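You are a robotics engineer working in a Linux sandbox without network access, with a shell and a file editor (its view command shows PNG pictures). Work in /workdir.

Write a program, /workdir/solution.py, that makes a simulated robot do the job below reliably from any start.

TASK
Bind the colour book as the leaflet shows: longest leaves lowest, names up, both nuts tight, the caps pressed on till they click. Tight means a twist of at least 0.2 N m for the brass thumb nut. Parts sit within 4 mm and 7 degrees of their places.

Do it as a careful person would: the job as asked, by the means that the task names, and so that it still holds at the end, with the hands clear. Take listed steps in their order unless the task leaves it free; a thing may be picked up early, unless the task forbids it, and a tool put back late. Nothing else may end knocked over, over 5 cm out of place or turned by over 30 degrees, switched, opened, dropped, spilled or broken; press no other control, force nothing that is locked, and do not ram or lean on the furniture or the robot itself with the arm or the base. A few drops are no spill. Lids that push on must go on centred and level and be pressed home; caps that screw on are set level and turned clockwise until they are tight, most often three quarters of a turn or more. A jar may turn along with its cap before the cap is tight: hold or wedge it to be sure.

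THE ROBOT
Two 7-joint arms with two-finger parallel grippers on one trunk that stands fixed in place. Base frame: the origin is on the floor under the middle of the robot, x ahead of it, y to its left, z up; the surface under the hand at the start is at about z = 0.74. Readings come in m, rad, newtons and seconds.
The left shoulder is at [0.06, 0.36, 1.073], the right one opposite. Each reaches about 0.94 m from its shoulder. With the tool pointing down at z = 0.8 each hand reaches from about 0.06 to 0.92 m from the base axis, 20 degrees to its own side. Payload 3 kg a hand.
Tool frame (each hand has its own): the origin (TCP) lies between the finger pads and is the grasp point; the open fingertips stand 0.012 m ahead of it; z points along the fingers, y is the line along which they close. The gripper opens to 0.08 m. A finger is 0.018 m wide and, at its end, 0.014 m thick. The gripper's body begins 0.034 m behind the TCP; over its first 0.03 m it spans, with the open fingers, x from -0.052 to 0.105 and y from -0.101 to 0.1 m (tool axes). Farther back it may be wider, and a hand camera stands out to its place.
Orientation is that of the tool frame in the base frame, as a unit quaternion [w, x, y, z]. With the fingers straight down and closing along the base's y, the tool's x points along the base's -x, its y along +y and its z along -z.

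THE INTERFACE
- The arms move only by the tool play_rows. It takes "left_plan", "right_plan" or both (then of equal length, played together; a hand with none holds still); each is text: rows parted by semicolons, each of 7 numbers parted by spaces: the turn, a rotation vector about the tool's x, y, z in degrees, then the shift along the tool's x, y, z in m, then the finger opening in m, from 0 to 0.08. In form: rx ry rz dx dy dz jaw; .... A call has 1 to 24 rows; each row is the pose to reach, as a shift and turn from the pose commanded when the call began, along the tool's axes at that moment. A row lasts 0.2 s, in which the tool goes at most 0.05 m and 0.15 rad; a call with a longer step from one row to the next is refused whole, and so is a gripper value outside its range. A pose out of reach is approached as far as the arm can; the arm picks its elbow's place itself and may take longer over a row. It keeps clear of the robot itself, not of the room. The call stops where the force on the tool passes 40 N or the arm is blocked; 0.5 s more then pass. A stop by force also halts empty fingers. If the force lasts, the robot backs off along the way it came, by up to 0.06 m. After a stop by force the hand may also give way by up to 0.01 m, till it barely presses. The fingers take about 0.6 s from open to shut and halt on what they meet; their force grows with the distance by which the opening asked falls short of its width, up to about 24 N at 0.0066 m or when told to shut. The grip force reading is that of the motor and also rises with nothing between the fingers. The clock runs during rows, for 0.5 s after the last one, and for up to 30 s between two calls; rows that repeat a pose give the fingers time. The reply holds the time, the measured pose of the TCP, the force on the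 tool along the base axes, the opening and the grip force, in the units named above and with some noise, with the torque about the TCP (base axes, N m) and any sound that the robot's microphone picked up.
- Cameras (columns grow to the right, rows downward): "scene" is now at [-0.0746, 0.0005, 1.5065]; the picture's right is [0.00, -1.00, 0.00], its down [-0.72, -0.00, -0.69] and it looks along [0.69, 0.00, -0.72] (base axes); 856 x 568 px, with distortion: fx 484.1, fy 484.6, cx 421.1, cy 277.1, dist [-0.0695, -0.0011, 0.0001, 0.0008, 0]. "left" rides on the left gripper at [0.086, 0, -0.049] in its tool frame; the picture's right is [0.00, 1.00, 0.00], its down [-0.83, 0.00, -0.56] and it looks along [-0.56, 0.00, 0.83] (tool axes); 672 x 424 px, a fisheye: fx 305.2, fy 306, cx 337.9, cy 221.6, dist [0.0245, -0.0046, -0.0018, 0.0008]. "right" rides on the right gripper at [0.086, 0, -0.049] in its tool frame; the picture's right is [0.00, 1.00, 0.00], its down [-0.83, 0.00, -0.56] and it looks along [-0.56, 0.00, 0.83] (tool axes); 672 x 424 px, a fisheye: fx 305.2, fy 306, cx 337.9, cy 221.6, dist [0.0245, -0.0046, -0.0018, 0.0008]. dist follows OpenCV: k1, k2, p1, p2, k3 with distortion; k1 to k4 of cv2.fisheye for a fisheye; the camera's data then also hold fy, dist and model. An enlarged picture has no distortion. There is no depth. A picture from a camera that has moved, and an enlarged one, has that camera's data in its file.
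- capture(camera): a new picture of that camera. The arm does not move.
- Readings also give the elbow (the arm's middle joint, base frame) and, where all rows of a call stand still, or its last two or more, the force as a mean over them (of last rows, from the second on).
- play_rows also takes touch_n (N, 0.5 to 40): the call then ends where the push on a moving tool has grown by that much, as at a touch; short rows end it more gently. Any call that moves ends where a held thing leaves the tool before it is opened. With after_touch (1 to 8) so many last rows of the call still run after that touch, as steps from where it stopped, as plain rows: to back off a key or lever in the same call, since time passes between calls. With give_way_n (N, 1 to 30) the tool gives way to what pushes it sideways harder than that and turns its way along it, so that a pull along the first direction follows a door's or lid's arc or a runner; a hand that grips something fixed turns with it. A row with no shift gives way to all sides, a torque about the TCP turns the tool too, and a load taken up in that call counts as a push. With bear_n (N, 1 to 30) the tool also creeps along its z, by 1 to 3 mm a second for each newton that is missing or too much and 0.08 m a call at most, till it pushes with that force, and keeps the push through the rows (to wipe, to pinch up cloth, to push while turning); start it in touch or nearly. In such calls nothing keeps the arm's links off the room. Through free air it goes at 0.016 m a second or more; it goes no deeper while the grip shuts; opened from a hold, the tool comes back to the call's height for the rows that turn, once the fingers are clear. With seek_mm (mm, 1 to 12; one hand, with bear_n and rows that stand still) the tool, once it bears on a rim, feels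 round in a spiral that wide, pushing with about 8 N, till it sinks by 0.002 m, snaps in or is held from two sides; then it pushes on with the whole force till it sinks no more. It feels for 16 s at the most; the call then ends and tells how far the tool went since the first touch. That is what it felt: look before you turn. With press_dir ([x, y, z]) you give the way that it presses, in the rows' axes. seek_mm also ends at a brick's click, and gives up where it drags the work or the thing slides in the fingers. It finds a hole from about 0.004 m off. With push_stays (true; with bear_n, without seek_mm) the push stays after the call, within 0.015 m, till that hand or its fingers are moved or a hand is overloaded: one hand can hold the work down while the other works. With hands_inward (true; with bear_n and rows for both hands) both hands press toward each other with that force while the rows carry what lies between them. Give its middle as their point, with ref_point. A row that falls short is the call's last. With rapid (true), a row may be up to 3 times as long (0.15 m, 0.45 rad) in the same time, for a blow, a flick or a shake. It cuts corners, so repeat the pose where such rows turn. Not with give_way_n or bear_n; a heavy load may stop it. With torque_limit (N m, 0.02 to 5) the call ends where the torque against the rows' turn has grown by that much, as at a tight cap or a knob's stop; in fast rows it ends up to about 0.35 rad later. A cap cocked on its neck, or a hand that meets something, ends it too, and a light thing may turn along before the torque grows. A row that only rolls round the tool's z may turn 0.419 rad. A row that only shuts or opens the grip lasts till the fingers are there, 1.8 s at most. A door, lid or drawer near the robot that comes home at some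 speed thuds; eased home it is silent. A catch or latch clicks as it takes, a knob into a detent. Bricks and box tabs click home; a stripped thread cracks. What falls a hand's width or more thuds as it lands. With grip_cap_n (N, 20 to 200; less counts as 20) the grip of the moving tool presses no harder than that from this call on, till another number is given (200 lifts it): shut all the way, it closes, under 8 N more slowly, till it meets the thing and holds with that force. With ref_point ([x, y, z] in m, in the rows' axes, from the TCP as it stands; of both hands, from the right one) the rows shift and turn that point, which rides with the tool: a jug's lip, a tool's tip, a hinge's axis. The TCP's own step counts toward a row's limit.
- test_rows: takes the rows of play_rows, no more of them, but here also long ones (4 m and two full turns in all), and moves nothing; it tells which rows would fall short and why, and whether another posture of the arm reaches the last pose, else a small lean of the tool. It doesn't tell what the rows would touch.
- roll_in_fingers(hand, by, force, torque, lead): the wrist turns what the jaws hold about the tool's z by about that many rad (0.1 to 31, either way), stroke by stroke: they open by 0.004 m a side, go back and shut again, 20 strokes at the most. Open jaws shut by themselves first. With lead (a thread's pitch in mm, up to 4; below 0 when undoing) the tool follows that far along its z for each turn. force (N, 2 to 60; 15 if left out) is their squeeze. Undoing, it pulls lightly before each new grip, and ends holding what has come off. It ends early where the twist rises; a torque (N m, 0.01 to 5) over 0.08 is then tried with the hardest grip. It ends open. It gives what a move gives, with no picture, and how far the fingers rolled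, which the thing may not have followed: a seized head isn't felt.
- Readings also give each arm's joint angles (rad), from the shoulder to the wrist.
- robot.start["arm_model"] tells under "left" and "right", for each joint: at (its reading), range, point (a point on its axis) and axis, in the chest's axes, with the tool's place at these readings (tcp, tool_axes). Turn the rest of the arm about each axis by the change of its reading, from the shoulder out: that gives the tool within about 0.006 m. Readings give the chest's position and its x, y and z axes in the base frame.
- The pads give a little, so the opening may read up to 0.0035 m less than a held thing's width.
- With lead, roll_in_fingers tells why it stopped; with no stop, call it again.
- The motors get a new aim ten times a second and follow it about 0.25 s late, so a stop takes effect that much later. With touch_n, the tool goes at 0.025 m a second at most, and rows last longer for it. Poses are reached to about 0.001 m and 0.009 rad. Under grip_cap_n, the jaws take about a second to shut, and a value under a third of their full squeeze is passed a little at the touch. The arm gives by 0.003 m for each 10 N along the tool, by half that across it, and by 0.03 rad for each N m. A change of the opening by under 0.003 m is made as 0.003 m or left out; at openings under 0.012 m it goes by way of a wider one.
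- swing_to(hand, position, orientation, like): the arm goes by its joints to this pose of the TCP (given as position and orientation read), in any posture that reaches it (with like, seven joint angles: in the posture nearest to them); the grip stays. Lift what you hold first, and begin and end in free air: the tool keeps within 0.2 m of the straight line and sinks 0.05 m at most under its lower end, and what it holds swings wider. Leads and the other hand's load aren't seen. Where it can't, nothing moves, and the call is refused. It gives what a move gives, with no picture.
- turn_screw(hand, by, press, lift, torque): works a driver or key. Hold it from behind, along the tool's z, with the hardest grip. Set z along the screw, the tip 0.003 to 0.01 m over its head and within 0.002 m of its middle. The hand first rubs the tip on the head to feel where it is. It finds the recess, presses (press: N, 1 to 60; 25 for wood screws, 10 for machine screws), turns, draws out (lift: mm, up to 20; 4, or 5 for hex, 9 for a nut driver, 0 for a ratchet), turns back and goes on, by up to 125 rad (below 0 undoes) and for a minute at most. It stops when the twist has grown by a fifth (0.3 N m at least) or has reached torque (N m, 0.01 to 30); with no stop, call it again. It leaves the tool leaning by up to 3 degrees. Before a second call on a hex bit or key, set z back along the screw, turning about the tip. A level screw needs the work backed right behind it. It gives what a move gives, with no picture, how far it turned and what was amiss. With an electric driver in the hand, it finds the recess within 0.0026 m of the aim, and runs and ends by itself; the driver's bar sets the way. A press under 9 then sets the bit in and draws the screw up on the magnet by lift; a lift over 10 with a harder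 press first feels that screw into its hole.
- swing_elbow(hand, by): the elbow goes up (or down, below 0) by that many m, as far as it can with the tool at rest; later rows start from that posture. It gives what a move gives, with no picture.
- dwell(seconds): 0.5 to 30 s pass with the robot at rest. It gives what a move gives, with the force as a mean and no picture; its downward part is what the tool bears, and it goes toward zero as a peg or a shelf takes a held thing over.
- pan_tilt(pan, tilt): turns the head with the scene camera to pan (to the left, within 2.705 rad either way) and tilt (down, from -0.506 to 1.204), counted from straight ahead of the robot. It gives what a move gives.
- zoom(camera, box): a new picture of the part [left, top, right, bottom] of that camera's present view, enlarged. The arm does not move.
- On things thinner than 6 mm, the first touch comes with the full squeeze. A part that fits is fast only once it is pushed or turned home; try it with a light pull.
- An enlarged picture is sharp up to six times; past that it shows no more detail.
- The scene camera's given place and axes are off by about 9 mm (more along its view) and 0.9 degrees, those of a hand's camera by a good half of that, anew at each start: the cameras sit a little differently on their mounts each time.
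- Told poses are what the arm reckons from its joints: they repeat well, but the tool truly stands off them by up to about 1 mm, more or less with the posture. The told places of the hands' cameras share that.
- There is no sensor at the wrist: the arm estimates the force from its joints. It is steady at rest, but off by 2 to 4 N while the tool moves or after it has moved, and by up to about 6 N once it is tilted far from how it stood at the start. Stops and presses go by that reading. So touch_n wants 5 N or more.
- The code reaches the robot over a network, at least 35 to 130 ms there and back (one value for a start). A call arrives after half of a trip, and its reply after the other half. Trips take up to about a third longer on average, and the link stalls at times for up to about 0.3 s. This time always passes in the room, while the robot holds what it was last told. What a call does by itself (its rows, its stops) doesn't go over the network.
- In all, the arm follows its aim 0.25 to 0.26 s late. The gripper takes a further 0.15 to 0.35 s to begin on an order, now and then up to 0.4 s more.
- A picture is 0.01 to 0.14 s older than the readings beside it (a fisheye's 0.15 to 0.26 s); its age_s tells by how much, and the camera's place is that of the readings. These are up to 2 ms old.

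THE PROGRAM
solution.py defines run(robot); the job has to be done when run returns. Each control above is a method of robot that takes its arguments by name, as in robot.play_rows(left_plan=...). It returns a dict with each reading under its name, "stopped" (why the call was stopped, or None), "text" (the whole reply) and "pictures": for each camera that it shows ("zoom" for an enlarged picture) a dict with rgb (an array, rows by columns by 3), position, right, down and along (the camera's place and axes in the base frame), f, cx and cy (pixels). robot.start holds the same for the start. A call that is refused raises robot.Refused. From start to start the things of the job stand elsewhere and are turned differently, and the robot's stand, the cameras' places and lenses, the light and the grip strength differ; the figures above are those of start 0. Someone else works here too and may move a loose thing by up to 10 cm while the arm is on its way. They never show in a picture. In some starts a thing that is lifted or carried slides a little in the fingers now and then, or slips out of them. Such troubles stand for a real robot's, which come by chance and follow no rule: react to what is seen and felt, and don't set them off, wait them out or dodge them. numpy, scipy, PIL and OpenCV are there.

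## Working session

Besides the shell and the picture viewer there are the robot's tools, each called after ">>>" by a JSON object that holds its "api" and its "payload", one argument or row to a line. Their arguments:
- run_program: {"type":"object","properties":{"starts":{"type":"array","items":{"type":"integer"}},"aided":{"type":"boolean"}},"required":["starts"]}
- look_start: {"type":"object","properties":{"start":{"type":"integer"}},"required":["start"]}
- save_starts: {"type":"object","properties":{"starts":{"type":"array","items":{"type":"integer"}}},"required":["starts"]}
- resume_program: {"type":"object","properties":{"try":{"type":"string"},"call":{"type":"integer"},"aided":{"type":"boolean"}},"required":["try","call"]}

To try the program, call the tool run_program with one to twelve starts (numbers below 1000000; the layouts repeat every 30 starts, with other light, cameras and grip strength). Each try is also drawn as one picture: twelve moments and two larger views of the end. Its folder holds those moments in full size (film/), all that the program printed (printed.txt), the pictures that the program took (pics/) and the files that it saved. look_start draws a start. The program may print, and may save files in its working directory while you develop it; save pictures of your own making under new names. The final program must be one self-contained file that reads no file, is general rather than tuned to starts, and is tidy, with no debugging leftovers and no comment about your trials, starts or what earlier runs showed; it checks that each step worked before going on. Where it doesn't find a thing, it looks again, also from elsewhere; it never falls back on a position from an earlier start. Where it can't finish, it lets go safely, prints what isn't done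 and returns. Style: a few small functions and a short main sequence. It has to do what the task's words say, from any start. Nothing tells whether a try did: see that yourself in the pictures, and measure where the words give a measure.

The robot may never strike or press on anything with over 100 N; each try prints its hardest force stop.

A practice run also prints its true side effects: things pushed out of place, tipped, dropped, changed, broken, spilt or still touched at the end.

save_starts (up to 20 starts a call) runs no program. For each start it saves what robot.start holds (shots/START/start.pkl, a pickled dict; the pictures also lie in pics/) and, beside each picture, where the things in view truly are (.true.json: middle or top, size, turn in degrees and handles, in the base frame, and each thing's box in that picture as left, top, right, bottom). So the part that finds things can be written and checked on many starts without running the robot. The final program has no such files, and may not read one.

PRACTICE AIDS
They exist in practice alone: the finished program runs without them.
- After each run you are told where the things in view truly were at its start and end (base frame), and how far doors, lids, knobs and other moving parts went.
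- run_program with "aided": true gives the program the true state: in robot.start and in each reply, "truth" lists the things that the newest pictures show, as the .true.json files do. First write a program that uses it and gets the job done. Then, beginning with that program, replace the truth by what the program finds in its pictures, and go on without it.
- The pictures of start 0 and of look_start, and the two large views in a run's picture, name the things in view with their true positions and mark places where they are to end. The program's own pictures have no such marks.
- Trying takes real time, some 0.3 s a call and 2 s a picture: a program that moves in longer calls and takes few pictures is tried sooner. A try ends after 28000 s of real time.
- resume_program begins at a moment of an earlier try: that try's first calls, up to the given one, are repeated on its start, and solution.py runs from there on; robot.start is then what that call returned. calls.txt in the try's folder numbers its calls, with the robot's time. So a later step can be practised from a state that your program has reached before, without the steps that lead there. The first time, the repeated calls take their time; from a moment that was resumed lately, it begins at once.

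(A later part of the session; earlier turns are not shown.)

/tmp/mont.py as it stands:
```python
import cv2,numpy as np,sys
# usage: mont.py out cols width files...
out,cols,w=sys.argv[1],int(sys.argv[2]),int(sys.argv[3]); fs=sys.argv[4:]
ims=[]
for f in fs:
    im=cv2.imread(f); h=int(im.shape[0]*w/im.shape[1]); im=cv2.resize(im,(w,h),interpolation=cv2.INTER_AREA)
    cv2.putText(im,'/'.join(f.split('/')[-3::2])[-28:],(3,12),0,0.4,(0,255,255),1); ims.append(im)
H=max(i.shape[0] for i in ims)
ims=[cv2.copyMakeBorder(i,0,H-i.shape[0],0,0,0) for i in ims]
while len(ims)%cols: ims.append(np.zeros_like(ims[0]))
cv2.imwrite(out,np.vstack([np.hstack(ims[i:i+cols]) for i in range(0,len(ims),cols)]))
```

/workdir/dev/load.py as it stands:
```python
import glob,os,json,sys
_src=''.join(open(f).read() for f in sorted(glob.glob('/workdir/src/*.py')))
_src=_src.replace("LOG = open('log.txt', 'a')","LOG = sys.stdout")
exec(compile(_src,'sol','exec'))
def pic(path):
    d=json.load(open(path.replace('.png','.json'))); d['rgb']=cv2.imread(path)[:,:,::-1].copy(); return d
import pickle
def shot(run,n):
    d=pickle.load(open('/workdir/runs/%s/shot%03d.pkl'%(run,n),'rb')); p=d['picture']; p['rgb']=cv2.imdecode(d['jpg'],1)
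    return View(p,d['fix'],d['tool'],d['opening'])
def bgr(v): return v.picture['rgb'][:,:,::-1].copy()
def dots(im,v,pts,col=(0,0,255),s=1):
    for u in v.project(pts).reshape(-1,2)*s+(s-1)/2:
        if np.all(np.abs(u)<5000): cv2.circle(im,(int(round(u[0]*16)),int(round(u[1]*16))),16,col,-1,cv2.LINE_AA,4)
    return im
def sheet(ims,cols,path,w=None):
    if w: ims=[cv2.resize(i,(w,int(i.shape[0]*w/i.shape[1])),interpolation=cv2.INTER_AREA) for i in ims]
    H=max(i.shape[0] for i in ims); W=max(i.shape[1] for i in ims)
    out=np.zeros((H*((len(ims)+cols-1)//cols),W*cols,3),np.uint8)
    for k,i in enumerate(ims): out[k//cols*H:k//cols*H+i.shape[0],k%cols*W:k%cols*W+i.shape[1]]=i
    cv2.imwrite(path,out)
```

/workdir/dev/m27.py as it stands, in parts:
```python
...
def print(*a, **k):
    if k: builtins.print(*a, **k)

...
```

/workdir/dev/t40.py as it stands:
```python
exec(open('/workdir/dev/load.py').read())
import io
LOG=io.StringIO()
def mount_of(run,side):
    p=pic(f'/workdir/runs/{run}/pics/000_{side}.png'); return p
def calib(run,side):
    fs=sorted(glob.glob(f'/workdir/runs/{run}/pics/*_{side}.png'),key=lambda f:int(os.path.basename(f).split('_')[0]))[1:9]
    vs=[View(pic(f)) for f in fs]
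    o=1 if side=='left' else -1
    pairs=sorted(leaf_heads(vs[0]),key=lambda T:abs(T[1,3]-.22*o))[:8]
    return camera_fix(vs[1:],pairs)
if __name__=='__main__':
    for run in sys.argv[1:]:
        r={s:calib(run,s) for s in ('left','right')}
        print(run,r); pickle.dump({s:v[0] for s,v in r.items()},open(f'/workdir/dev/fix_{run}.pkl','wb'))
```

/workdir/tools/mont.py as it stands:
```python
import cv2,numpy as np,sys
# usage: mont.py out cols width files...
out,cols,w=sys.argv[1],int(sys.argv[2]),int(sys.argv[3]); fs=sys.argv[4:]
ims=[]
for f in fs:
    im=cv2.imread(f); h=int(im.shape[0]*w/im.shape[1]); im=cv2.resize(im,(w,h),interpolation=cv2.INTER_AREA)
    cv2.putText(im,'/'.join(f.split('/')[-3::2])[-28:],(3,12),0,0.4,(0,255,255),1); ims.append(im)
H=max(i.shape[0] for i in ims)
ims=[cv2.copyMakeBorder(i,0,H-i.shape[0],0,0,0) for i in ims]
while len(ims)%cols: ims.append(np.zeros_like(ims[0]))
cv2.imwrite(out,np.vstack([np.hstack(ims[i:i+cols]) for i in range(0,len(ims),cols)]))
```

>>> {"api": "run_program", "payload": {
  "starts": [116,146,111,109,122,123,95,101,103,105,112,118],
  "aided": false
}}

```text
start 116: the program ran to its end; ended at 1613 s after 1018 calls; force stops 0; side effects: none; picture: runs/076_start116/film.png
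truly, at the start (base frame, m): clay shade leaf middle [0.796, 0.372, 0.759], turned -90.0 degrees; sage shade leaf middle [0.653, 0.372, 0.759], turned -90.0 degrees; pine shade leaf middle [0.781, 0.298, 0.759], turned -90.0 degrees; mist shade leaf middle [0.638, 0.298, 0.759], turned -90.0 degrees; peach shade leaf middle [0.819, 0.224, 0.759], turned -90.0 degrees; brick shade leaf middle [0.676, 0.224, 0.759], turned -90.0 degrees; moss shade leaf middle [0.804, 0.15, 0.759], turned -90.0 degrees; amber shade leaf middle [0.661, 0.15, 0.759], turned -90.0 degrees; willow shade leaf middle [0.819, -0.11, 0.759], turned -90.0 degrees; ivy shade leaf middle [0.675, -0.11, 0.759], turned -90.0 degrees; rust shade leaf middle [0.781, -0.184, 0.759], turned -90.0 degrees; shell shade leaf middle [0.638, -0.184, 0.759], turned -90.0 degrees; fern shade leaf middle [0.796, -0.258, 0.759], turned -90.0 degrees; apricot shade leaf middle [0.653, -0.258, 0.759], turned -90.0 degrees; clamp bar middle [0.588, 0.02, 0.76], turned -90.0 degrees; brass thumb nut middle [0.684, -0.376, 0.756], turned -36.0 degrees
truly, at the end (base frame, m): clay shade leaf middle [0.733, -0.015, 0.773], turned -90.0 degrees; sage shade leaf middle [0.747, 0.057, 0.783], turned -90.0 degrees; pine shade leaf middle [0.718, 0.056, 0.763], turned -90.0 degrees; mist shade leaf middle [0.763, 0.057, 0.793], turned -89.0 degrees; peach shade leaf middle [0.755, -0.016, 0.788], turned -90.0 degrees; brick shade leaf middle [0.726, -0.016, 0.768], turned -90.0 degrees; moss shade leaf middle [0.74, 0.057, 0.778], turned -90.0 degrees; amber shade leaf middle [0.74, -0.015, 0.778], turned -90.0 degrees; willow shade leaf middle [0.756, 0.056, 0.788], turned -89.0 degrees; ivy shade leaf middle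 [0.725, 0.056, 0.768], turned -90.0 degrees; rust shade leaf middle [0.718, -0.016, 0.763], turned -90.0 degrees; shell shade leaf middle [0.762, -0.016, 0.793], turned -90.0 degrees; fern shade leaf middle [0.733, 0.057, 0.773], turned -89.0 degrees; apricot shade leaf middle [0.748, -0.016, 0.783], turned -90.0 degrees; clamp bar middle [0.782, 0.02, 0.799], turned -90.0 degrees; brass thumb nut middle [0.782, 0.069, 0.81], turned 56.0 degrees
The book is bound.

start 146: the program ran to its end; ended at 1615 s after 1026 calls; force stops 0; side effects: none; picture: runs/076_start146/film.png
truly, at the start (base frame, m): clay shade leaf middle [0.796, 0.372, 0.759], turned -90.0 degrees; sage shade leaf middle [0.653, 0.372, 0.759], turned -90.0 degrees; pine shade leaf middle [0.781, 0.298, 0.759], turned -90.0 degrees; mist shade leaf middle [0.638, 0.298, 0.759], turned -90.0 degrees; peach shade leaf middle [0.819, 0.224, 0.759], turned -90.0 degrees; brick shade leaf middle [0.676, 0.224, 0.759], turned -90.0 degrees; moss shade leaf middle [0.804, 0.15, 0.759], turned -90.0 degrees; amber shade leaf middle [0.661, 0.15, 0.759], turned -90.0 degrees; willow shade leaf middle [0.818, -0.11, 0.759], turned -90.0 degrees; ivy shade leaf middle [0.675, -0.11, 0.759], turned -90.0 degrees; rust shade leaf middle [0.781, -0.184, 0.759], turned -90.0 degrees; shell shade leaf middle [0.638, -0.184, 0.759], turned -90.0 degrees; fern shade leaf middle [0.796, -0.258, 0.759], turned -90.0 degrees; apricot shade leaf middle [0.653, -0.258, 0.759], turned -90.0 degrees; clamp bar middle [0.588, 0.02, 0.76], turned -90.0 degrees; brass thumb nut middle [0.684, -0.376, 0.756], turned -36.0 degrees
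truly, at the end (base frame, m): clay shade leaf middle [0.733, -0.017, 0.773], turned -90.0 degrees; sage shade leaf middle [0.748, 0.055, 0.783], turned -90.0 degrees; pine shade leaf middle [0.718, 0.055, 0.763], turned -90.0 degrees; mist shade leaf middle [0.762, 0.055, 0.793], turned -90.0 degrees; peach shade leaf middle [0.755, -0.017, 0.788], turned -90.0 degrees; brick shade leaf middle [0.726, -0.017, 0.768], turned -90.0 degrees; moss shade leaf middle [0.741, 0.055, 0.778], turned -90.0 degrees; amber shade leaf middle [0.74, -0.017, 0.778], turned -90.0 degrees; willow shade leaf middle [0.755, 0.055, 0.788], turned -90.0 degrees; ivy shade leaf middle [0.726, 0.056, 0.768], turned -90.0 degrees; rust shade leaf middle [0.719, -0.017, 0.763], turned -90.0 degrees; shell shade leaf middle [0.762, -0.018, 0.793], turned -90.0 degrees; fern shade leaf middle [0.733, 0.055, 0.773], turned -90.0 degrees; apricot shade leaf middle [0.748, -0.017, 0.783], turned -90.0 degrees; clamp bar middle [0.782, 0.019, 0.799], turned -91.0 degrees; brass thumb nut middle [0.782, -0.029, 0.81], turned -64.0 degrees
The book is bound.

start 111: the program ran to its end; ended at 1715 s after 1090 calls; force stops 0; side effects: none; picture: runs/076_start111/film.png
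truly, at the start (base frame, m): clay shade leaf middle [0.846, 0.372, 0.759], turned -90.0 degrees; sage shade leaf middle [0.703, 0.372, 0.759], turned -90.0 degrees; pine shade leaf middle [0.831, 0.298, 0.759], turned -90.0 degrees; mist shade leaf middle [0.688, 0.298, 0.759], turned -90.0 degrees; peach shade leaf middle [0.869, 0.224, 0.759], turned -90.0 degrees; brick shade leaf middle [0.726, 0.224, 0.759], turned -90.0 degrees; moss shade leaf middle [0.854, 0.15, 0.759], turned -90.0 degrees; amber shade leaf middle [0.711, 0.15, 0.759], turned -90.0 degrees; willow shade leaf middle [0.868, -0.11, 0.759], turned -90.0 degrees; ivy shade leaf middle [0.725, -0.11, 0.759], turned -90.0 degrees; rust shade leaf middle [0.831, -0.184, 0.759], turned -90.0 degrees; shell shade leaf middle [0.688, -0.184, 0.759], turned -90.0 degrees; fern shade leaf middle [0.846, -0.258, 0.759], turned -90.0 degrees; apricot shade leaf middle [0.703, -0.258, 0.759], turned -90.0 degrees; clamp bar middle [0.638, 0.02, 0.76], turned -90.0 degrees; brass thumb nut middle [0.845, -0.43, 0.747], turned 4.0 degrees
truly, at the end (base frame, m): clay shade leaf middle [0.783, -0.017, 0.773], turned -90.0 degrees; sage shade leaf middle [0.798, 0.054, 0.783], turned -90.0 degrees; pine shade leaf middle [0.768, 0.055, 0.763], turned -90.0 degrees; mist shade leaf middle [0.812, 0.054, 0.793], turned -89.0 degrees; peach shade leaf middle [0.805, -0.018, 0.788], turned -88.0 degrees; brick shade leaf middle [0.775, -0.018, 0.768], turned -90.0 degrees; moss shade leaf middle [0.79, 0.054, 0.778], turned -89.0 degrees; amber shade leaf middle [0.79, -0.018, 0.778], turned -90.0 degrees; willow shade leaf middle [0.805, 0.054, 0.788], turned -89.0 degrees; ivy shade leaf middle [0.775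, 0.054, 0.768], turned -89.0 degrees; rust shade leaf middle [0.767, -0.017, 0.763], turned -90.0 degrees; shell shade leaf middle [0.812, -0.018, 0.793], turned -87.0 degrees; fern shade leaf middle [0.782, 0.054, 0.773], turned -89.0 degrees; apricot shade leaf middle [0.797, -0.018, 0.783], turned -89.0 degrees; clamp bar middle [0.831, 0.019, 0.799], turned -91.0 degrees; brass thumb nut middle [0.831, -0.029, 0.81], turned 51.0 degrees
The book is bound.

start 109: the program ran to its end; ended at 1950 s after 1146 calls; force stops 0; side effects: none; picture: runs/076_start109/film.png
truly, at the start (base frame, m): clay shade leaf middle [0.796, 0.372, 0.759], turned -90.0 degrees; sage shade leaf middle [0.653, 0.372, 0.759], turned -90.0 degrees; pine shade leaf middle [0.781, 0.298, 0.759], turned -90.0 degrees; mist shade leaf middle [0.638, 0.298, 0.759], turned -90.0 degrees; peach shade leaf middle [0.819, 0.224, 0.759], turned -90.0 degrees; brick shade leaf middle [0.676, 0.224, 0.759], turned -90.0 degrees; moss shade leaf middle [0.804, 0.15, 0.759], turned -90.0 degrees; amber shade leaf middle [0.661, 0.15, 0.759], turned -90.0 degrees; willow shade leaf middle [0.818, -0.11, 0.759], turned -90.0 degrees; ivy shade leaf middle [0.675, -0.11, 0.759], turned -90.0 degrees; rust shade leaf middle [0.781, -0.184, 0.759], turned -90.0 degrees; shell shade leaf middle [0.638, -0.184, 0.759], turned -90.0 degrees; fern shade leaf middle [0.796, -0.258, 0.759], turned -90.0 degrees; apricot shade leaf middle [0.653, -0.258, 0.759], turned -90.0 degrees; clamp bar middle [0.588, 0.02, 0.76], turned -90.0 degrees; brass thumb nut middle [0.786, -0.345, 0.756], turned -77.0 degrees
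truly, at the end (base frame, m): clay shade leaf middle [0.732, -0.016, 0.773], turned -90.0 degrees; sage shade leaf middle [0.747, 0.056, 0.783], turned -90.0 degrees; pine shade leaf middle [0.717, 0.056, 0.763], turned -90.0 degrees; mist shade leaf middle [0.762, 0.056, 0.793], turned -89.0 degrees; peach shade leaf middle [0.755, -0.016, 0.788], turned -90.0 degrees; brick shade leaf middle [0.725, -0.015, 0.768], turned -90.0 degrees; moss shade leaf middle [0.74, 0.056, 0.778], turned -90.0 degrees; amber shade leaf middle [0.74, -0.016, 0.778], turned -90.0 degrees; willow shade leaf middle [0.755, 0.056, 0.788], turned -90.0 degrees; ivy shade leaf middle [0.725, 0.056, 0.768], turned -90.0 degrees; rust shade leaf middle [0.718, -0.016, 0.763], turned -90.0 degrees; shell shade leaf middle [0.762, -0.016, 0.793], turned -89.0 degrees; fern shade leaf middle [0.732, 0.057, 0.773], turned -90.0 degrees; apricot shade leaf middle [0.747, -0.015, 0.783], turned -90.0 degrees; clamp bar middle [0.781, 0.02, 0.799], turned -89.0 degrees; brass thumb nut middle [0.781, -0.027, 0.81], turned -113.0 degrees
Trouble: a part slipped out of the fingers.
Trouble: a leaf of 66 mm and its posts are not to be made out.
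Trouble: a leaf of 66 mm and its posts are not to be made out.
Trouble: a leaf of 66 mm and its posts are not to be made out.
Trouble: a leaf of 66 mm is not seen on its seat.
The book is bound.

start 122: the program ran to its end; ended at 1855 s after 1183 calls; force stops 0; side effects: none; picture: runs/076_start122/film.png
truly, at the start (base frame, m): clay shade leaf middle [0.846, 0.422, 0.759], turned -90.0 degrees; sage shade leaf middle [0.703, 0.422, 0.759], turned -90.0 degrees; pine shade leaf middle [0.831, 0.348, 0.759], turned -90.0 degrees; mist shade leaf middle [0.688, 0.348, 0.759], turned -90.0 degrees; peach shade leaf middle [0.869, 0.274, 0.759], turned -90.0 degrees; brick shade leaf middle [0.726, 0.274, 0.759], turned -90.0 degrees; moss shade leaf middle [0.854, 0.2, 0.759], turned -90.0 degrees; amber shade leaf middle [0.711, 0.2, 0.759], turned -90.0 degrees; willow shade leaf middle [0.868, -0.06, 0.759], turned -90.0 degrees; ivy shade leaf middle [0.725, -0.06, 0.759], turned -90.0 degrees; rust shade leaf middle [0.831, -0.134, 0.759], turned -90.0 degrees; shell shade leaf middle [0.688, -0.134, 0.759], turned -90.0 degrees; fern shade leaf middle [0.846, -0.208, 0.759], turned -90.0 degrees; apricot shade leaf middle [0.703, -0.208, 0.759], turned -90.0 degrees; clamp bar middle [0.638, 0.07, 0.76], turned -90.0 degrees; brass thumb nut middle [0.86, -0.339, 0.751], turned 54.0 degrees
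truly, at the end (base frame, m): clay shade leaf middle [0.784, 0.03, 0.773], turned -91.0 degrees; sage shade leaf middle [0.8, 0.101, 0.783], turned -90.0 degrees; pine shade leaf middle [0.771, 0.102, 0.763], turned -91.0 degrees; mist shade leaf middle [0.815, 0.101, 0.793], turned -89.0 degrees; peach shade leaf middle [0.806, 0.029, 0.788], turned -88.0 degrees; brick shade leaf middle [0.777, 0.031, 0.768], turned -91.0 degrees; moss shade leaf middle [0.793, 0.101, 0.778], turned -90.0 degrees; amber shade leaf middle [0.792, 0.031, 0.778], turned -92.0 degrees; willow shade leaf middle [0.808, 0.101, 0.788], turned -89.0 degrees; ivy shade leaf middle [0.778, 0.102, 0.768], turned -91.0 degrees; rust shade leaf middle [0.769, 0.031, 0.763], turned -91.0 degrees; shell shade leaf middle [0.814, 0.029, 0.793], turned -89.0 degrees; fern shade leaf middle [0.786, 0.102, 0.773], turned -91.0 degrees; apricot shade leaf middle [0.799, 0.029, 0.783], turned -90.0 degrees; clamp bar middle [0.834, 0.065, 0.799], turned -91.0 degrees; brass thumb nut middle [0.834, 0.114, 0.81], turned -112.0 degrees
Trouble: a part slipped out of the fingers.
The book is bound.

start 123: the program ran to its end; ended at 1588 s after 1013 calls; force stops 0; side effects: none; picture: runs/076_start123/film.png
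truly, at the start (base frame, m): clay shade leaf middle [0.796, 0.272, 0.759], turned -90.0 degrees; sage shade leaf middle [0.653, 0.272, 0.759], turned -90.0 degrees; pine shade leaf middle [0.781, 0.198, 0.759], turned -90.0 degrees; mist shade leaf middle [0.638, 0.198, 0.759], turned -90.0 degrees; peach shade leaf middle [0.819, 0.124, 0.759], turned -90.0 degrees; brick shade leaf middle [0.676, 0.124, 0.759], turned -90.0 degrees; moss shade leaf middle [0.804, 0.05, 0.759], turned -90.0 degrees; amber shade leaf middle [0.661, 0.05, 0.759], turned -90.0 degrees; willow shade leaf middle [0.819, -0.21, 0.759], turned -90.0 degrees; ivy shade leaf middle [0.676, -0.21, 0.759], turned -90.0 degrees; rust shade leaf middle [0.781, -0.284, 0.759], turned -90.0 degrees; shell shade leaf middle [0.638, -0.284, 0.759], turned -90.0 degrees; fern shade leaf middle [0.796, -0.358, 0.759], turned -90.0 degrees; apricot shade leaf middle [0.653, -0.358, 0.759], turned -90.0 degrees; clamp bar middle [0.588, -0.08, 0.76], turned -90.0 degrees; brass thumb nut middle [0.686, -0.528, 0.747], turned 53.0 degrees
truly, at the end (base frame, m): clay shade leaf middle [0.733, -0.116, 0.773], turned -90.0 degrees; sage shade leaf middle [0.747, -0.044, 0.783], turned -89.0 degrees; pine shade leaf middle [0.718, -0.044, 0.763], turned -89.0 degrees; mist shade leaf middle [0.762, -0.044, 0.793], turned -89.0 degrees; peach shade leaf middle [0.756, -0.116, 0.788], turned -89.0 degrees; brick shade leaf middle [0.726, -0.115, 0.768], turned -89.0 degrees; moss shade leaf middle [0.74, -0.044, 0.778], turned -89.0 degrees; amber shade leaf middle [0.741, -0.115, 0.778], turned -90.0 degrees; willow shade leaf middle [0.755, -0.044, 0.788], turned -89.0 degrees; ivy shade leaf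 middle [0.726, -0.044, 0.768], turned -89.0 degrees; rust shade leaf middle [0.718, -0.116, 0.763], turned -90.0 degrees; shell shade leaf middle [0.763, -0.116, 0.793], turned -88.0 degrees; fern shade leaf middle [0.733, -0.044, 0.773], turned -89.0 degrees; apricot shade leaf middle [0.748, -0.116, 0.783], turned -89.0 degrees; clamp bar middle [0.782, -0.079, 0.799], turned -89.0 degrees; brass thumb nut middle [0.782, -0.127, 0.81], turned 66.0 degrees
The book is bound.

start 95: the program ran to its end; ended at 1837 s after 1119 calls; force stops 0; side effects: none; picture: runs/076_start95/film.png
truly, at the start (base frame, m): clay shade leaf middle [0.796, 0.372, 0.759], turned -90.0 degrees; sage shade leaf middle [0.653, 0.372, 0.759], turned -90.0 degrees; pine shade leaf middle [0.781, 0.298, 0.759], turned -90.0 degrees; mist shade leaf middle [0.638, 0.298, 0.759], turned -90.0 degrees; peach shade leaf middle [0.819, 0.224, 0.759], turned -90.0 degrees; brick shade leaf middle [0.676, 0.224, 0.759], turned -90.0 degrees; moss shade leaf middle [0.804, 0.15, 0.759], turned -90.0 degrees; amber shade leaf middle [0.661, 0.15, 0.759], turned -90.0 degrees; willow shade leaf middle [0.818, -0.11, 0.759], turned -90.0 degrees; ivy shade leaf middle [0.675, -0.11, 0.759], turned -90.0 degrees; rust shade leaf middle [0.781, -0.184, 0.759], turned -90.0 degrees; shell shade leaf middle [0.638, -0.184, 0.759], turned -90.0 degrees; fern shade leaf middle [0.796, -0.258, 0.759], turned -90.0 degrees; apricot shade leaf middle [0.653, -0.258, 0.759], turned -90.0 degrees; clamp bar middle [0.588, 0.02, 0.76], turned -90.0 degrees; brass thumb nut middle [0.904, -0.265, 0.752], turned 89.0 degrees
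truly, at the end (base frame, m): clay shade leaf middle [0.733, -0.015, 0.773], turned -90.0 degrees; sage shade leaf middle [0.747, 0.057, 0.783], turned -89.0 degrees; pine shade leaf middle [0.717, 0.056, 0.763], turned -89.0 degrees; mist shade leaf middle [0.762, 0.056, 0.793], turned -89.0 degrees; peach shade leaf middle [0.755, -0.016, 0.788], turned -89.0 degrees; brick shade leaf middle [0.726, -0.016, 0.768], turned -90.0 degrees; moss shade leaf middle [0.74, 0.056, 0.778], turned -89.0 degrees; amber shade leaf middle [0.74, -0.015, 0.778], turned -90.0 degrees; willow shade leaf middle [0.755, 0.057, 0.788], turned -89.0 degrees; ivy shade leaf middle [0.725, 0.057, 0.768], turned -90.0 degrees; rust shade leaf middle [0.718, -0.015, 0.763], turned -90.0 degrees; shell shade leaf middle [0.762, -0.016, 0.793], turned -89.0 degrees; fern shade leaf middle [0.732, 0.056, 0.773], turned -89.0 degrees; apricot shade leaf middle [0.748, -0.015, 0.783], turned -90.0 degrees; clamp bar middle [0.781, 0.02, 0.799], turned -90.0 degrees; brass thumb nut middle [0.781, 0.069, 0.81], turned 117.0 degrees
Trouble: a nut is no longer where it was.
The book is bound.

start 101: the program ran to its end; ended at 2119 s after 1269 calls; force stops 0; side effects: none; picture: runs/076_start101/film.png
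truly, at the start (base frame, m): clay shade leaf middle [0.796, 0.372, 0.759], turned -90.0 degrees; sage shade leaf middle [0.653, 0.372, 0.759], turned -90.0 degrees; pine shade leaf middle [0.781, 0.298, 0.759], turned -90.0 degrees; mist shade leaf middle [0.638, 0.298, 0.759], turned -90.0 degrees; peach shade leaf middle [0.819, 0.224, 0.759], turned -90.0 degrees; brick shade leaf middle [0.675, 0.224, 0.759], turned -90.0 degrees; moss shade leaf middle [0.803, 0.15, 0.759], turned -90.0 degrees; amber shade leaf middle [0.66, 0.15, 0.759], turned -90.0 degrees; willow shade leaf middle [0.819, -0.11, 0.759], turned -90.0 degrees; ivy shade leaf middle [0.675, -0.11, 0.759], turned -90.0 degrees; rust shade leaf middle [0.781, -0.184, 0.759], turned -90.0 degrees; shell shade leaf middle [0.638, -0.184, 0.759], turned -90.0 degrees; fern shade leaf middle [0.796, -0.258, 0.759], turned -90.0 degrees; apricot shade leaf middle [0.653, -0.258, 0.759], turned -90.0 degrees; clamp bar middle [0.588, 0.02, 0.76], turned -90.0 degrees; brass thumb nut middle [0.899, -0.196, 0.75], turned 74.0 degrees
truly, at the end (base frame, m): clay shade leaf middle [0.735, -0.016, 0.773], turned -91.0 degrees; sage shade leaf middle [0.75, 0.056, 0.783], turned -90.0 degrees; pine shade leaf middle [0.72, 0.056, 0.763], turned -90.0 degrees; mist shade leaf middle [0.765, 0.056, 0.793], turned -90.0 degrees; peach shade leaf middle [0.756, -0.017, 0.788], turned -89.0 degrees; brick shade leaf middle [0.727, -0.016, 0.768], turned -90.0 degrees; moss shade leaf middle [0.743, 0.056, 0.778], turned -90.0 degrees; amber shade leaf middle [0.741, -0.016, 0.778], turned -91.0 degrees; willow shade leaf middle [0.757, 0.056, 0.788], turned -90.0 degrees; ivy shade leaf middle [0.727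, 0.057, 0.768], turned -90.0 degrees; rust shade leaf middle [0.72, -0.016, 0.763], turned -90.0 degrees; shell shade leaf middle [0.764, -0.017, 0.793], turned -89.0 degrees; fern shade leaf middle [0.735, 0.056, 0.773], turned -90.0 degrees; apricot shade leaf middle [0.749, -0.017, 0.783], turned -89.0 degrees; clamp bar middle [0.784, 0.02, 0.799], turned -90.0 degrees; brass thumb nut middle [0.783, -0.028, 0.81], turned -108.0 degrees
Trouble: a part slipped out of the fingers.
Trouble: a part slipped out of the fingers.
Trouble: a part slipped out of the fingers.
Trouble: a part slipped out of the fingers.
The book is bound.

start 103: the program ran to its end; ended at 1560 s after 988 calls; force stops 0; side effects: none; picture: runs/076_start103/film.png
truly, at the start (base frame, m): clay shade leaf middle [0.796, 0.372, 0.759], turned -90.0 degrees; sage shade leaf middle [0.653, 0.372, 0.759], turned -90.0 degrees; pine shade leaf middle [0.781, 0.298, 0.759], turned -90.0 degrees; mist shade leaf middle [0.638, 0.298, 0.759], turned -90.0 degrees; peach shade leaf middle [0.819, 0.224, 0.759], turned -90.0 degrees; brick shade leaf middle [0.676, 0.224, 0.759], turned -90.0 degrees; moss shade leaf middle [0.804, 0.15, 0.759], turned -90.0 degrees; amber shade leaf middle [0.661, 0.15, 0.759], turned -90.0 degrees; willow shade leaf middle [0.818, -0.11, 0.759], turned -90.0 degrees; ivy shade leaf middle [0.675, -0.11, 0.759], turned -90.0 degrees; rust shade leaf middle [0.781, -0.184, 0.759], turned -90.0 degrees; shell shade leaf middle [0.638, -0.184, 0.759], turned -90.0 degrees; fern shade leaf middle [0.796, -0.258, 0.759], turned -90.0 degrees; apricot shade leaf middle [0.653, -0.258, 0.759], turned -90.0 degrees; clamp bar middle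 [0.588, 0.02, 0.76], turned -90.0 degrees; brass thumb nut middle [0.898, -0.21, 0.751], turned -106.0 degrees
truly, at the end (base frame, m): clay shade leaf middle [0.734, -0.015, 0.773], turned -90.0 degrees; sage shade leaf middle [0.749, 0.056, 0.783], turned -90.0 degrees; pine shade leaf middle [0.719, 0.056, 0.763], turned -90.0 degrees; mist shade leaf middle [0.764, 0.056, 0.793], turned -89.0 degrees; peach shade leaf middle [0.756, -0.016, 0.788], turned -89.0 degrees; brick shade leaf middle [0.727, -0.016, 0.768], turned -90.0 degrees; moss shade leaf middle [0.742, 0.056, 0.778], turned -89.0 degrees; amber shade leaf middle [0.741, -0.016, 0.778], turned -90.0 degrees; willow shade leaf middle [0.756, 0.056, 0.788], turned -89.0 degrees; ivy shade leaf middle [0.727, 0.057, 0.768], turned -90.0 degrees; rust shade leaf middle [0.719, -0.015, 0.763], turned -90.0 degrees; shell shade leaf middle [0.763, -0.016, 0.793], turned -89.0 degrees; fern shade leaf middle [0.734, 0.056, 0.773], turned -90.0 degrees; apricot shade leaf middle [0.749, -0.016, 0.783], turned -90.0 degrees; clamp bar middle [0.783, 0.02, 0.799], turned -90.0 degrees; brass thumb nut middle [0.783, 0.068, 0.81], turned -96.0 degrees
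The book is bound.

start 105: the program ran to its end; ended at 1594 s after 1032 calls; force stops 0; side effects: none; picture: runs/076_start105/film.png
truly, at the start (base frame, m): clay shade leaf middle [0.796, 0.322, 0.759], turned -90.0 degrees; sage shade leaf middle [0.653, 0.322, 0.759], turned -90.0 degrees; pine shade leaf middle [0.781, 0.248, 0.759], turned -90.0 degrees; mist shade leaf middle [0.638, 0.248, 0.759], turned -90.0 degrees; peach shade leaf middle [0.819, 0.174, 0.759], turned -90.0 degrees; brick shade leaf middle [0.676, 0.174, 0.759], turned -90.0 degrees; moss shade leaf middle [0.804, 0.1, 0.759], turned -90.0 degrees; amber shade leaf middle [0.661, 0.1, 0.759], turned -90.0 degrees; willow shade leaf middle [0.818, -0.16, 0.759], turned -90.0 degrees; ivy shade leaf middle [0.675, -0.16, 0.759], turned -90.0 degrees; rust shade leaf middle [0.781, -0.234, 0.759], turned -90.0 degrees; shell shade leaf middle [0.638, -0.234, 0.759], turned -90.0 degrees; fern shade leaf middle [0.796, -0.308, 0.759], turned -90.0 degrees; apricot shade leaf middle [0.653, -0.308, 0.759], turned -90.0 degrees; clamp bar middle [0.588, -0.03, 0.76], turned -90.0 degrees; brass thumb nut middle [0.911, -0.333, 0.747], turned -46.0 degrees
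truly, at the end (base frame, m): clay shade leaf middle [0.733, -0.066, 0.773], turned -90.0 degrees; sage shade leaf middle [0.748, 0.006, 0.783], turned -91.0 degrees; pine shade leaf middle [0.718, 0.006, 0.763], turned -90.0 degrees; mist shade leaf middle [0.762, 0.005, 0.793], turned -90.0 degrees; peach shade leaf middle [0.754, -0.067, 0.788], turned -90.0 degrees; brick shade leaf middle [0.725, -0.067, 0.768], turned -90.0 degrees; moss shade leaf middle [0.74, 0.005, 0.778], turned -90.0 degrees; amber shade leaf middle [0.74, -0.067, 0.778], turned -90.0 degrees; willow shade leaf middle [0.755, 0.005, 0.788], turned -90.0 degrees; ivy shade leaf middle [0.725, 0.005, 0.768], turned -90.0 degrees; rust shade leaf middle [0.718, -0.066, 0.763], turned -90.0 degrees; shell shade leaf middle [0.762, -0.068, 0.793], turned -88.0 degrees; fern shade leaf middle [0.733, 0.005, 0.773], turned -90.0 degrees; apricot shade leaf middle [0.747, -0.067, 0.783], turned -90.0 degrees; clamp bar middle [0.782, -0.031, 0.799], turned -90.0 degrees; brass thumb nut middle [0.781, 0.018, 0.81], turned -74.0 degrees
The book is bound.

start 112: the program ran to its end; ended at 1450 s after 962 calls; force stops 0; side effects: none; picture: runs/076_start112/film.png
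truly, at the start (base frame, m): clay shade leaf middle [0.796, 0.372, 0.759], turned -90.0 degrees; sage shade leaf middle [0.653, 0.372, 0.759], turned -90.0 degrees; pine shade leaf middle [0.781, 0.298, 0.759], turned -90.0 degrees; mist shade leaf middle [0.638, 0.298, 0.759], turned -90.0 degrees; peach shade leaf middle [0.819, 0.224, 0.759], turned -90.0 degrees; brick shade leaf middle [0.676, 0.224, 0.759], turned -90.0 degrees; moss shade leaf middle [0.804, 0.15, 0.759], turned -90.0 degrees; amber shade leaf middle [0.661, 0.15, 0.759], turned -90.0 degrees; willow shade leaf middle [0.818, -0.11, 0.759], turned -90.0 degrees; ivy shade leaf middle [0.675, -0.11, 0.759], turned -90.0 degrees; rust shade leaf middle [0.781, -0.184, 0.759], turned -90.0 degrees; shell shade leaf middle [0.638, -0.184, 0.759], turned -90.0 degrees; fern shade leaf middle [0.796, -0.258, 0.759], turned -90.0 degrees; apricot shade leaf middle [0.653, -0.258, 0.759], turned -90.0 degrees; clamp bar middle [0.588, 0.02, 0.76], turned -90.0 degrees; brass thumb nut middle [0.633, -0.318, 0.756], turned -60.0 degrees
truly, at the end (base frame, m): clay shade leaf middle [0.734, -0.016, 0.773], turned -90.0 degrees; sage shade leaf middle [0.748, 0.055, 0.783], turned -90.0 degrees; pine shade leaf middle [0.718, 0.055, 0.763], turned -90.0 degrees; mist shade leaf middle [0.763, 0.055, 0.793], turned -90.0 degrees; peach shade leaf middle [0.755, -0.018, 0.788], turned -89.0 degrees; brick shade leaf middle [0.726, -0.017, 0.768], turned -91.0 degrees; moss shade leaf middle [0.741, 0.055, 0.778], turned -89.0 degrees; amber shade leaf middle [0.74, -0.017, 0.778], turned -90.0 degrees; willow shade leaf middle [0.755, 0.055, 0.788], turned -89.0 degrees; ivy shade leaf middle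 [0.726, 0.055, 0.768], turned -90.0 degrees; rust shade leaf middle [0.718, -0.017, 0.763], turned -90.0 degrees; shell shade leaf middle [0.763, -0.018, 0.793], turned -89.0 degrees; fern shade leaf middle [0.733, 0.056, 0.773], turned -90.0 degrees; apricot shade leaf middle [0.748, -0.017, 0.783], turned -90.0 degrees; clamp bar middle [0.782, 0.019, 0.799], turned -91.0 degrees; brass thumb nut middle [0.782, 0.067, 0.81], turned -22.0 degrees
The book is bound.

start 118: the program ran to its end; ended at 1552 s after 964 calls; force stops 0; side effects: none; picture: runs/076_start118/film.png
truly, at the start (base frame, m): clay shade leaf middle [0.796, 0.372, 0.759], turned -90.0 degrees; sage shade leaf middle [0.653, 0.372, 0.759], turned -90.0 degrees; pine shade leaf middle [0.781, 0.298, 0.759], turned -90.0 degrees; mist shade leaf middle [0.638, 0.298, 0.759], turned -90.0 degrees; peach shade leaf middle [0.819, 0.224, 0.759], turned -90.0 degrees; brick shade leaf middle [0.676, 0.224, 0.759], turned -90.0 degrees; moss shade leaf middle [0.804, 0.15, 0.759], turned -90.0 degrees; amber shade leaf middle [0.661, 0.15, 0.759], turned -90.0 degrees; willow shade leaf middle [0.819, -0.11, 0.759], turned -90.0 degrees; ivy shade leaf middle [0.676, -0.11, 0.759], turned -90.0 degrees; rust shade leaf middle [0.781, -0.184, 0.759], turned -90.0 degrees; shell shade leaf middle [0.638, -0.184, 0.759], turned -90.0 degrees; fern shade leaf middle [0.796, -0.258, 0.759], turned -90.0 degrees; apricot shade leaf middle [0.653, -0.258, 0.759], turned -90.0 degrees; clamp bar middle [0.588, 0.02, 0.76], turned -90.0 degrees; brass thumb nut middle [0.802, -0.369, 0.756], turned -151.0 degrees
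truly, at the end (base frame, m): clay shade leaf middle [0.732, -0.017, 0.773], turned -90.0 degrees; sage shade leaf middle [0.748, 0.054, 0.783], turned -90.0 degrees; pine shade leaf middle [0.717, 0.055, 0.763], turned -90.0 degrees; mist shade leaf middle [0.762, 0.054, 0.793], turned -90.0 degrees; peach shade leaf middle [0.754, -0.018, 0.788], turned -91.0 degrees; brick shade leaf middle [0.724, -0.017, 0.768], turned -90.0 degrees; moss shade leaf middle [0.74, 0.054, 0.778], turned -90.0 degrees; amber shade leaf middle [0.739, -0.017, 0.778], turned -91.0 degrees; willow shade leaf middle [0.754, 0.055, 0.788], turned -90.0 degrees; ivy shade leaf middle [0.725, 0.054, 0.768], turned -91.0 degrees; rust shade leaf middle [0.717, -0.017, 0.763], turned -91.0 degrees; shell shade leaf middle [0.761, -0.018, 0.793], turned -90.0 degrees; fern shade leaf middle [0.733, 0.054, 0.773], turned -90.0 degrees; apricot shade leaf middle [0.746, -0.017, 0.783], turned -90.0 degrees; clamp bar middle [0.781, 0.018, 0.799], turned -91.0 degrees; brass thumb nut middle [0.781, -0.03, 0.81], turned 164.0 degrees
The book is bound.
```

```bash
cd /workdir; cmp solution.py dev/final_076.py && echo same
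F=""; for s in 116 146 111 109 122 123 95 101 103 105 112 118; do F="$F $(ls runs/076_start$s/pics/*_zoom.png | sort -t/ -k4 -n | tail -1)"; done; python3 tools/mont.py /tmp/a.png 4 400 $F
python3 - <<'P'
import json,glob,os
fs=sorted(glob.glob('/workdir/runs/076_start109/pics/*.json'),key=lambda f:int(os.path.basename(f).split('_')[0]))
for f in fs[68:125]:
    p=json.load(open(f))['position']; print(os.path.basename(f)[:-5],'%.2f,%.2f,%.2f'%tuple(p),end=' | ')
P
```

```text
same
321_zoom 0.71,-0.25,0.88 | 331_zoom 0.77,-0.02,0.92 | 334_zoom 0.80,-0.01,0.91 | 338_zoom 0.80,-0.01,0.92 | 341_zoom 0.81,-0.11,0.89 | 351_zoom 0.72,0.06,0.93 | 354_zoom 0.75,0.06,0.92 | 358_zoom 0.75,0.06,0.94 | 364_zoom 0.87,0.23,0.87 | 374_zoom 0.78,-0.02,0.92 | 377_zoom 0.81,-0.02,0.90 | 381_zoom 0.81,-0.02,0.92 | 384_zoom 0.69,0.30,0.87 | 394_zoom 0.79,0.06,0.92 | 396_zoom 0.78,0.06,0.92 | 398_zoom 0.77,0.06,0.92 | 409_zoom 0.80,0.02,0.91 | 410_zoom 0.80,0.02,0.91 | 413_left 0.76,0.05,0.97 | 415_left 0.80,0.02,0.97 | 418_left 0.80,0.14,0.97 | 420_left 0.68,0.02,0.97 | 422_left 0.68,0.14,0.97 | 426_left 0.67,0.29,0.92 | 429_zoom 0.69,0.30,0.88 | 438_zoom 0.79,0.06,0.92 | 440_zoom 0.78,0.06,0.92 | 442_zoom 0.77,0.06,0.92 | 454_zoom 0.79,0.02,0.91 | 455_zoom 0.79,0.02,0.91 | 458_left 0.76,0.05,0.97 | 460_left 0.80,0.02,0.97 | 463_left 0.80,0.14,0.97 | 465_left 0.68,0.02,0.97 | 467_left 0.68,0.14,0.97 | 471_left 0.67,0.29,0.92 | 474_zoom 0.69,0.30,0.88 | 483_zoom 0.79,0.06,0.92 | 485_zoom 0.78,0.06,0.92 | 487_zoom 0.77,0.06,0.92 | 498_zoom 0.79,0.02,0.91 | 499_zoom 0.79,0.02,0.91 | 502_left 0.76,0.05,0.97 | 504_left 0.80,0.02,0.97 | 506_left 0.80,0.14,0.97 | 509_left 0.68,0.02,0.97 | 513_right 0.72,-0.01,0.94 | 517_left 0.68,0.14,0.97 | 521_left 0.67,0.29,0.92 | 524_zoom 0.69,0.30,0.88 | 533_zoom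 0.79,0.06,0.92 | 535_zoom 0.78,0.06,0.92 | 538_zoom 0.81,0.06,0.91 | 542_zoom 0.81,0.06,0.92 | 548_zoom 0.79,0.02,0.91 | 549_zoom 0.79,0.02,0.91 | 555_zoom 0.69,-0.18,0.88 | 
```

View /tmp/a.png

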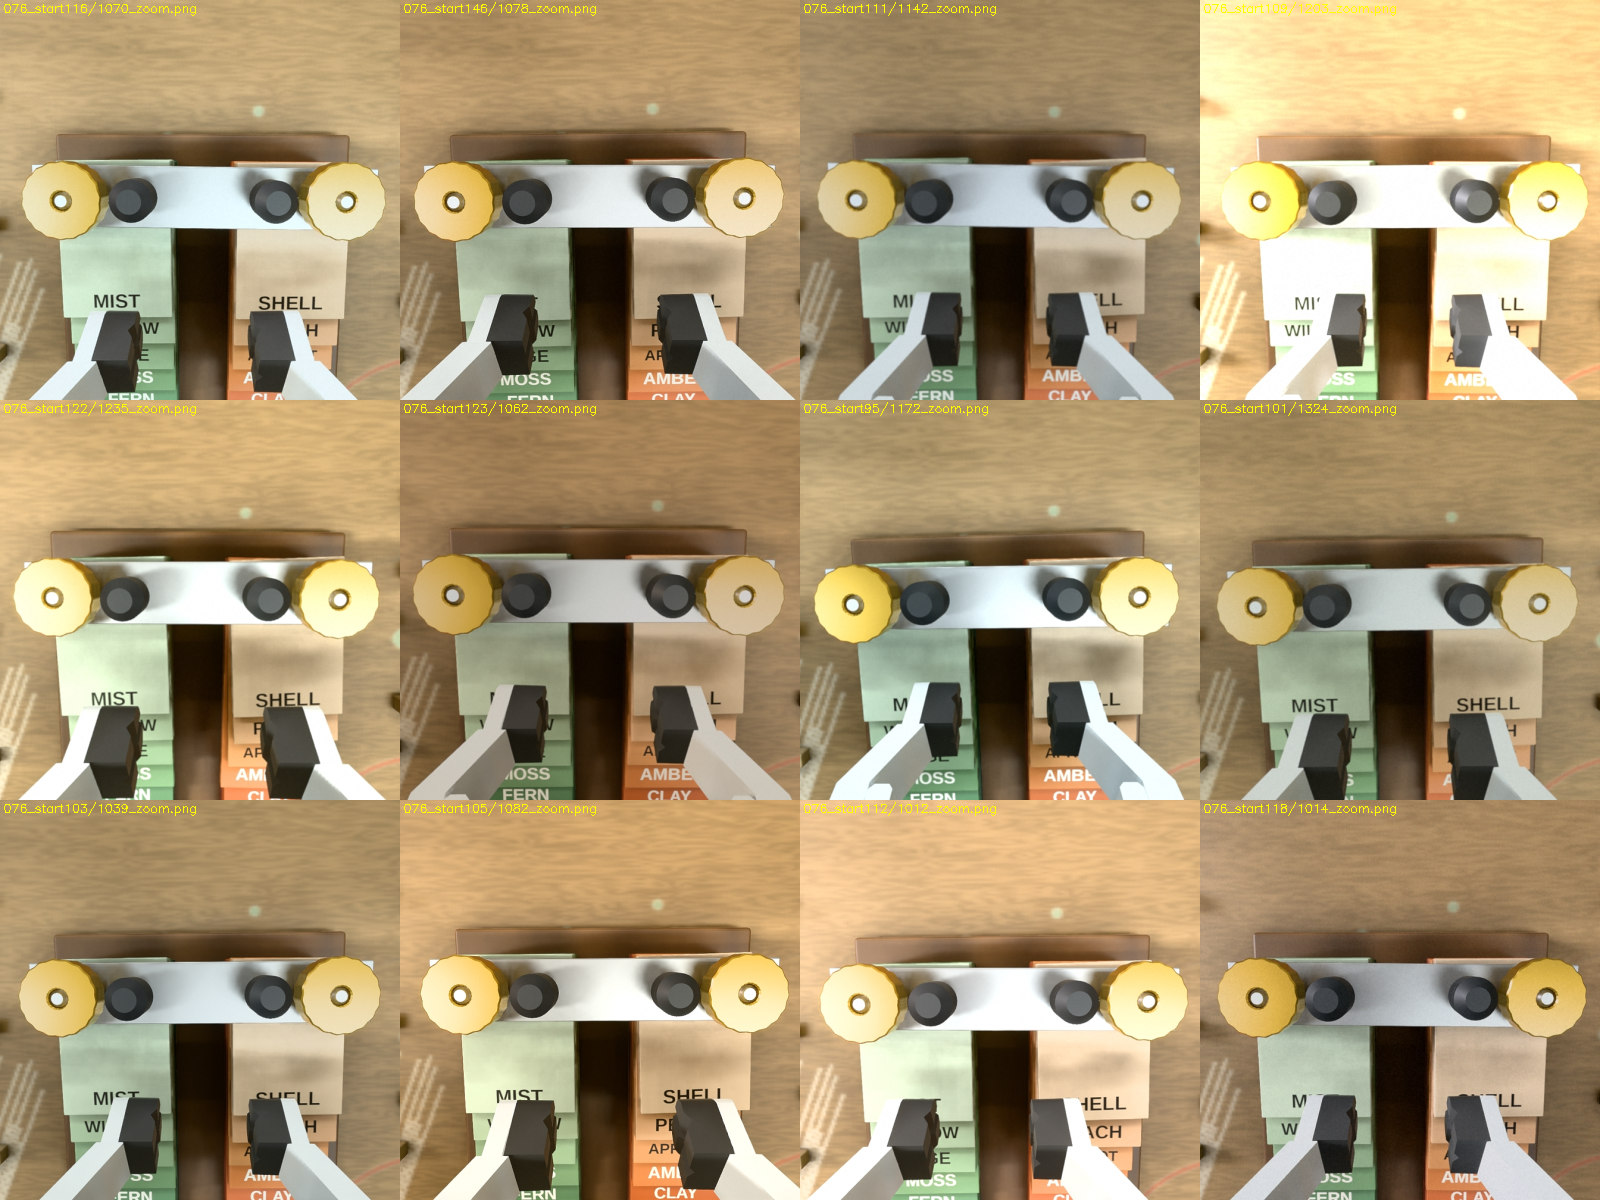

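```bash
cd /workdir && P=runs/076_start109/pics; python3 tools/mont.py /tmp/a.png 4 400 $P/351_zoom.png $P/384_zoom.png $P/394_zoom.png $P/396_zoom.png $P/398_zoom.png $P/438_zoom.png $P/533_zoom.png $P/535_zoom.png $P/538_zoom.png $P/542_zoom.png $P/548_zoom.png $P/549_zoom.png; python3 dev/t40.py 076_start109
```

```text
076_start109 {'left': (array([-0.0024, -0.0048, -0.0035, -0.0024,  0.0014, -0.0128]), np.float64(0.16594209438366647)), 'right': (array([-0.0018, -0.0044,  0.0025,  0.0013,  0.0013, -0.0065]), np.float64(0.18871155728261613))}
```

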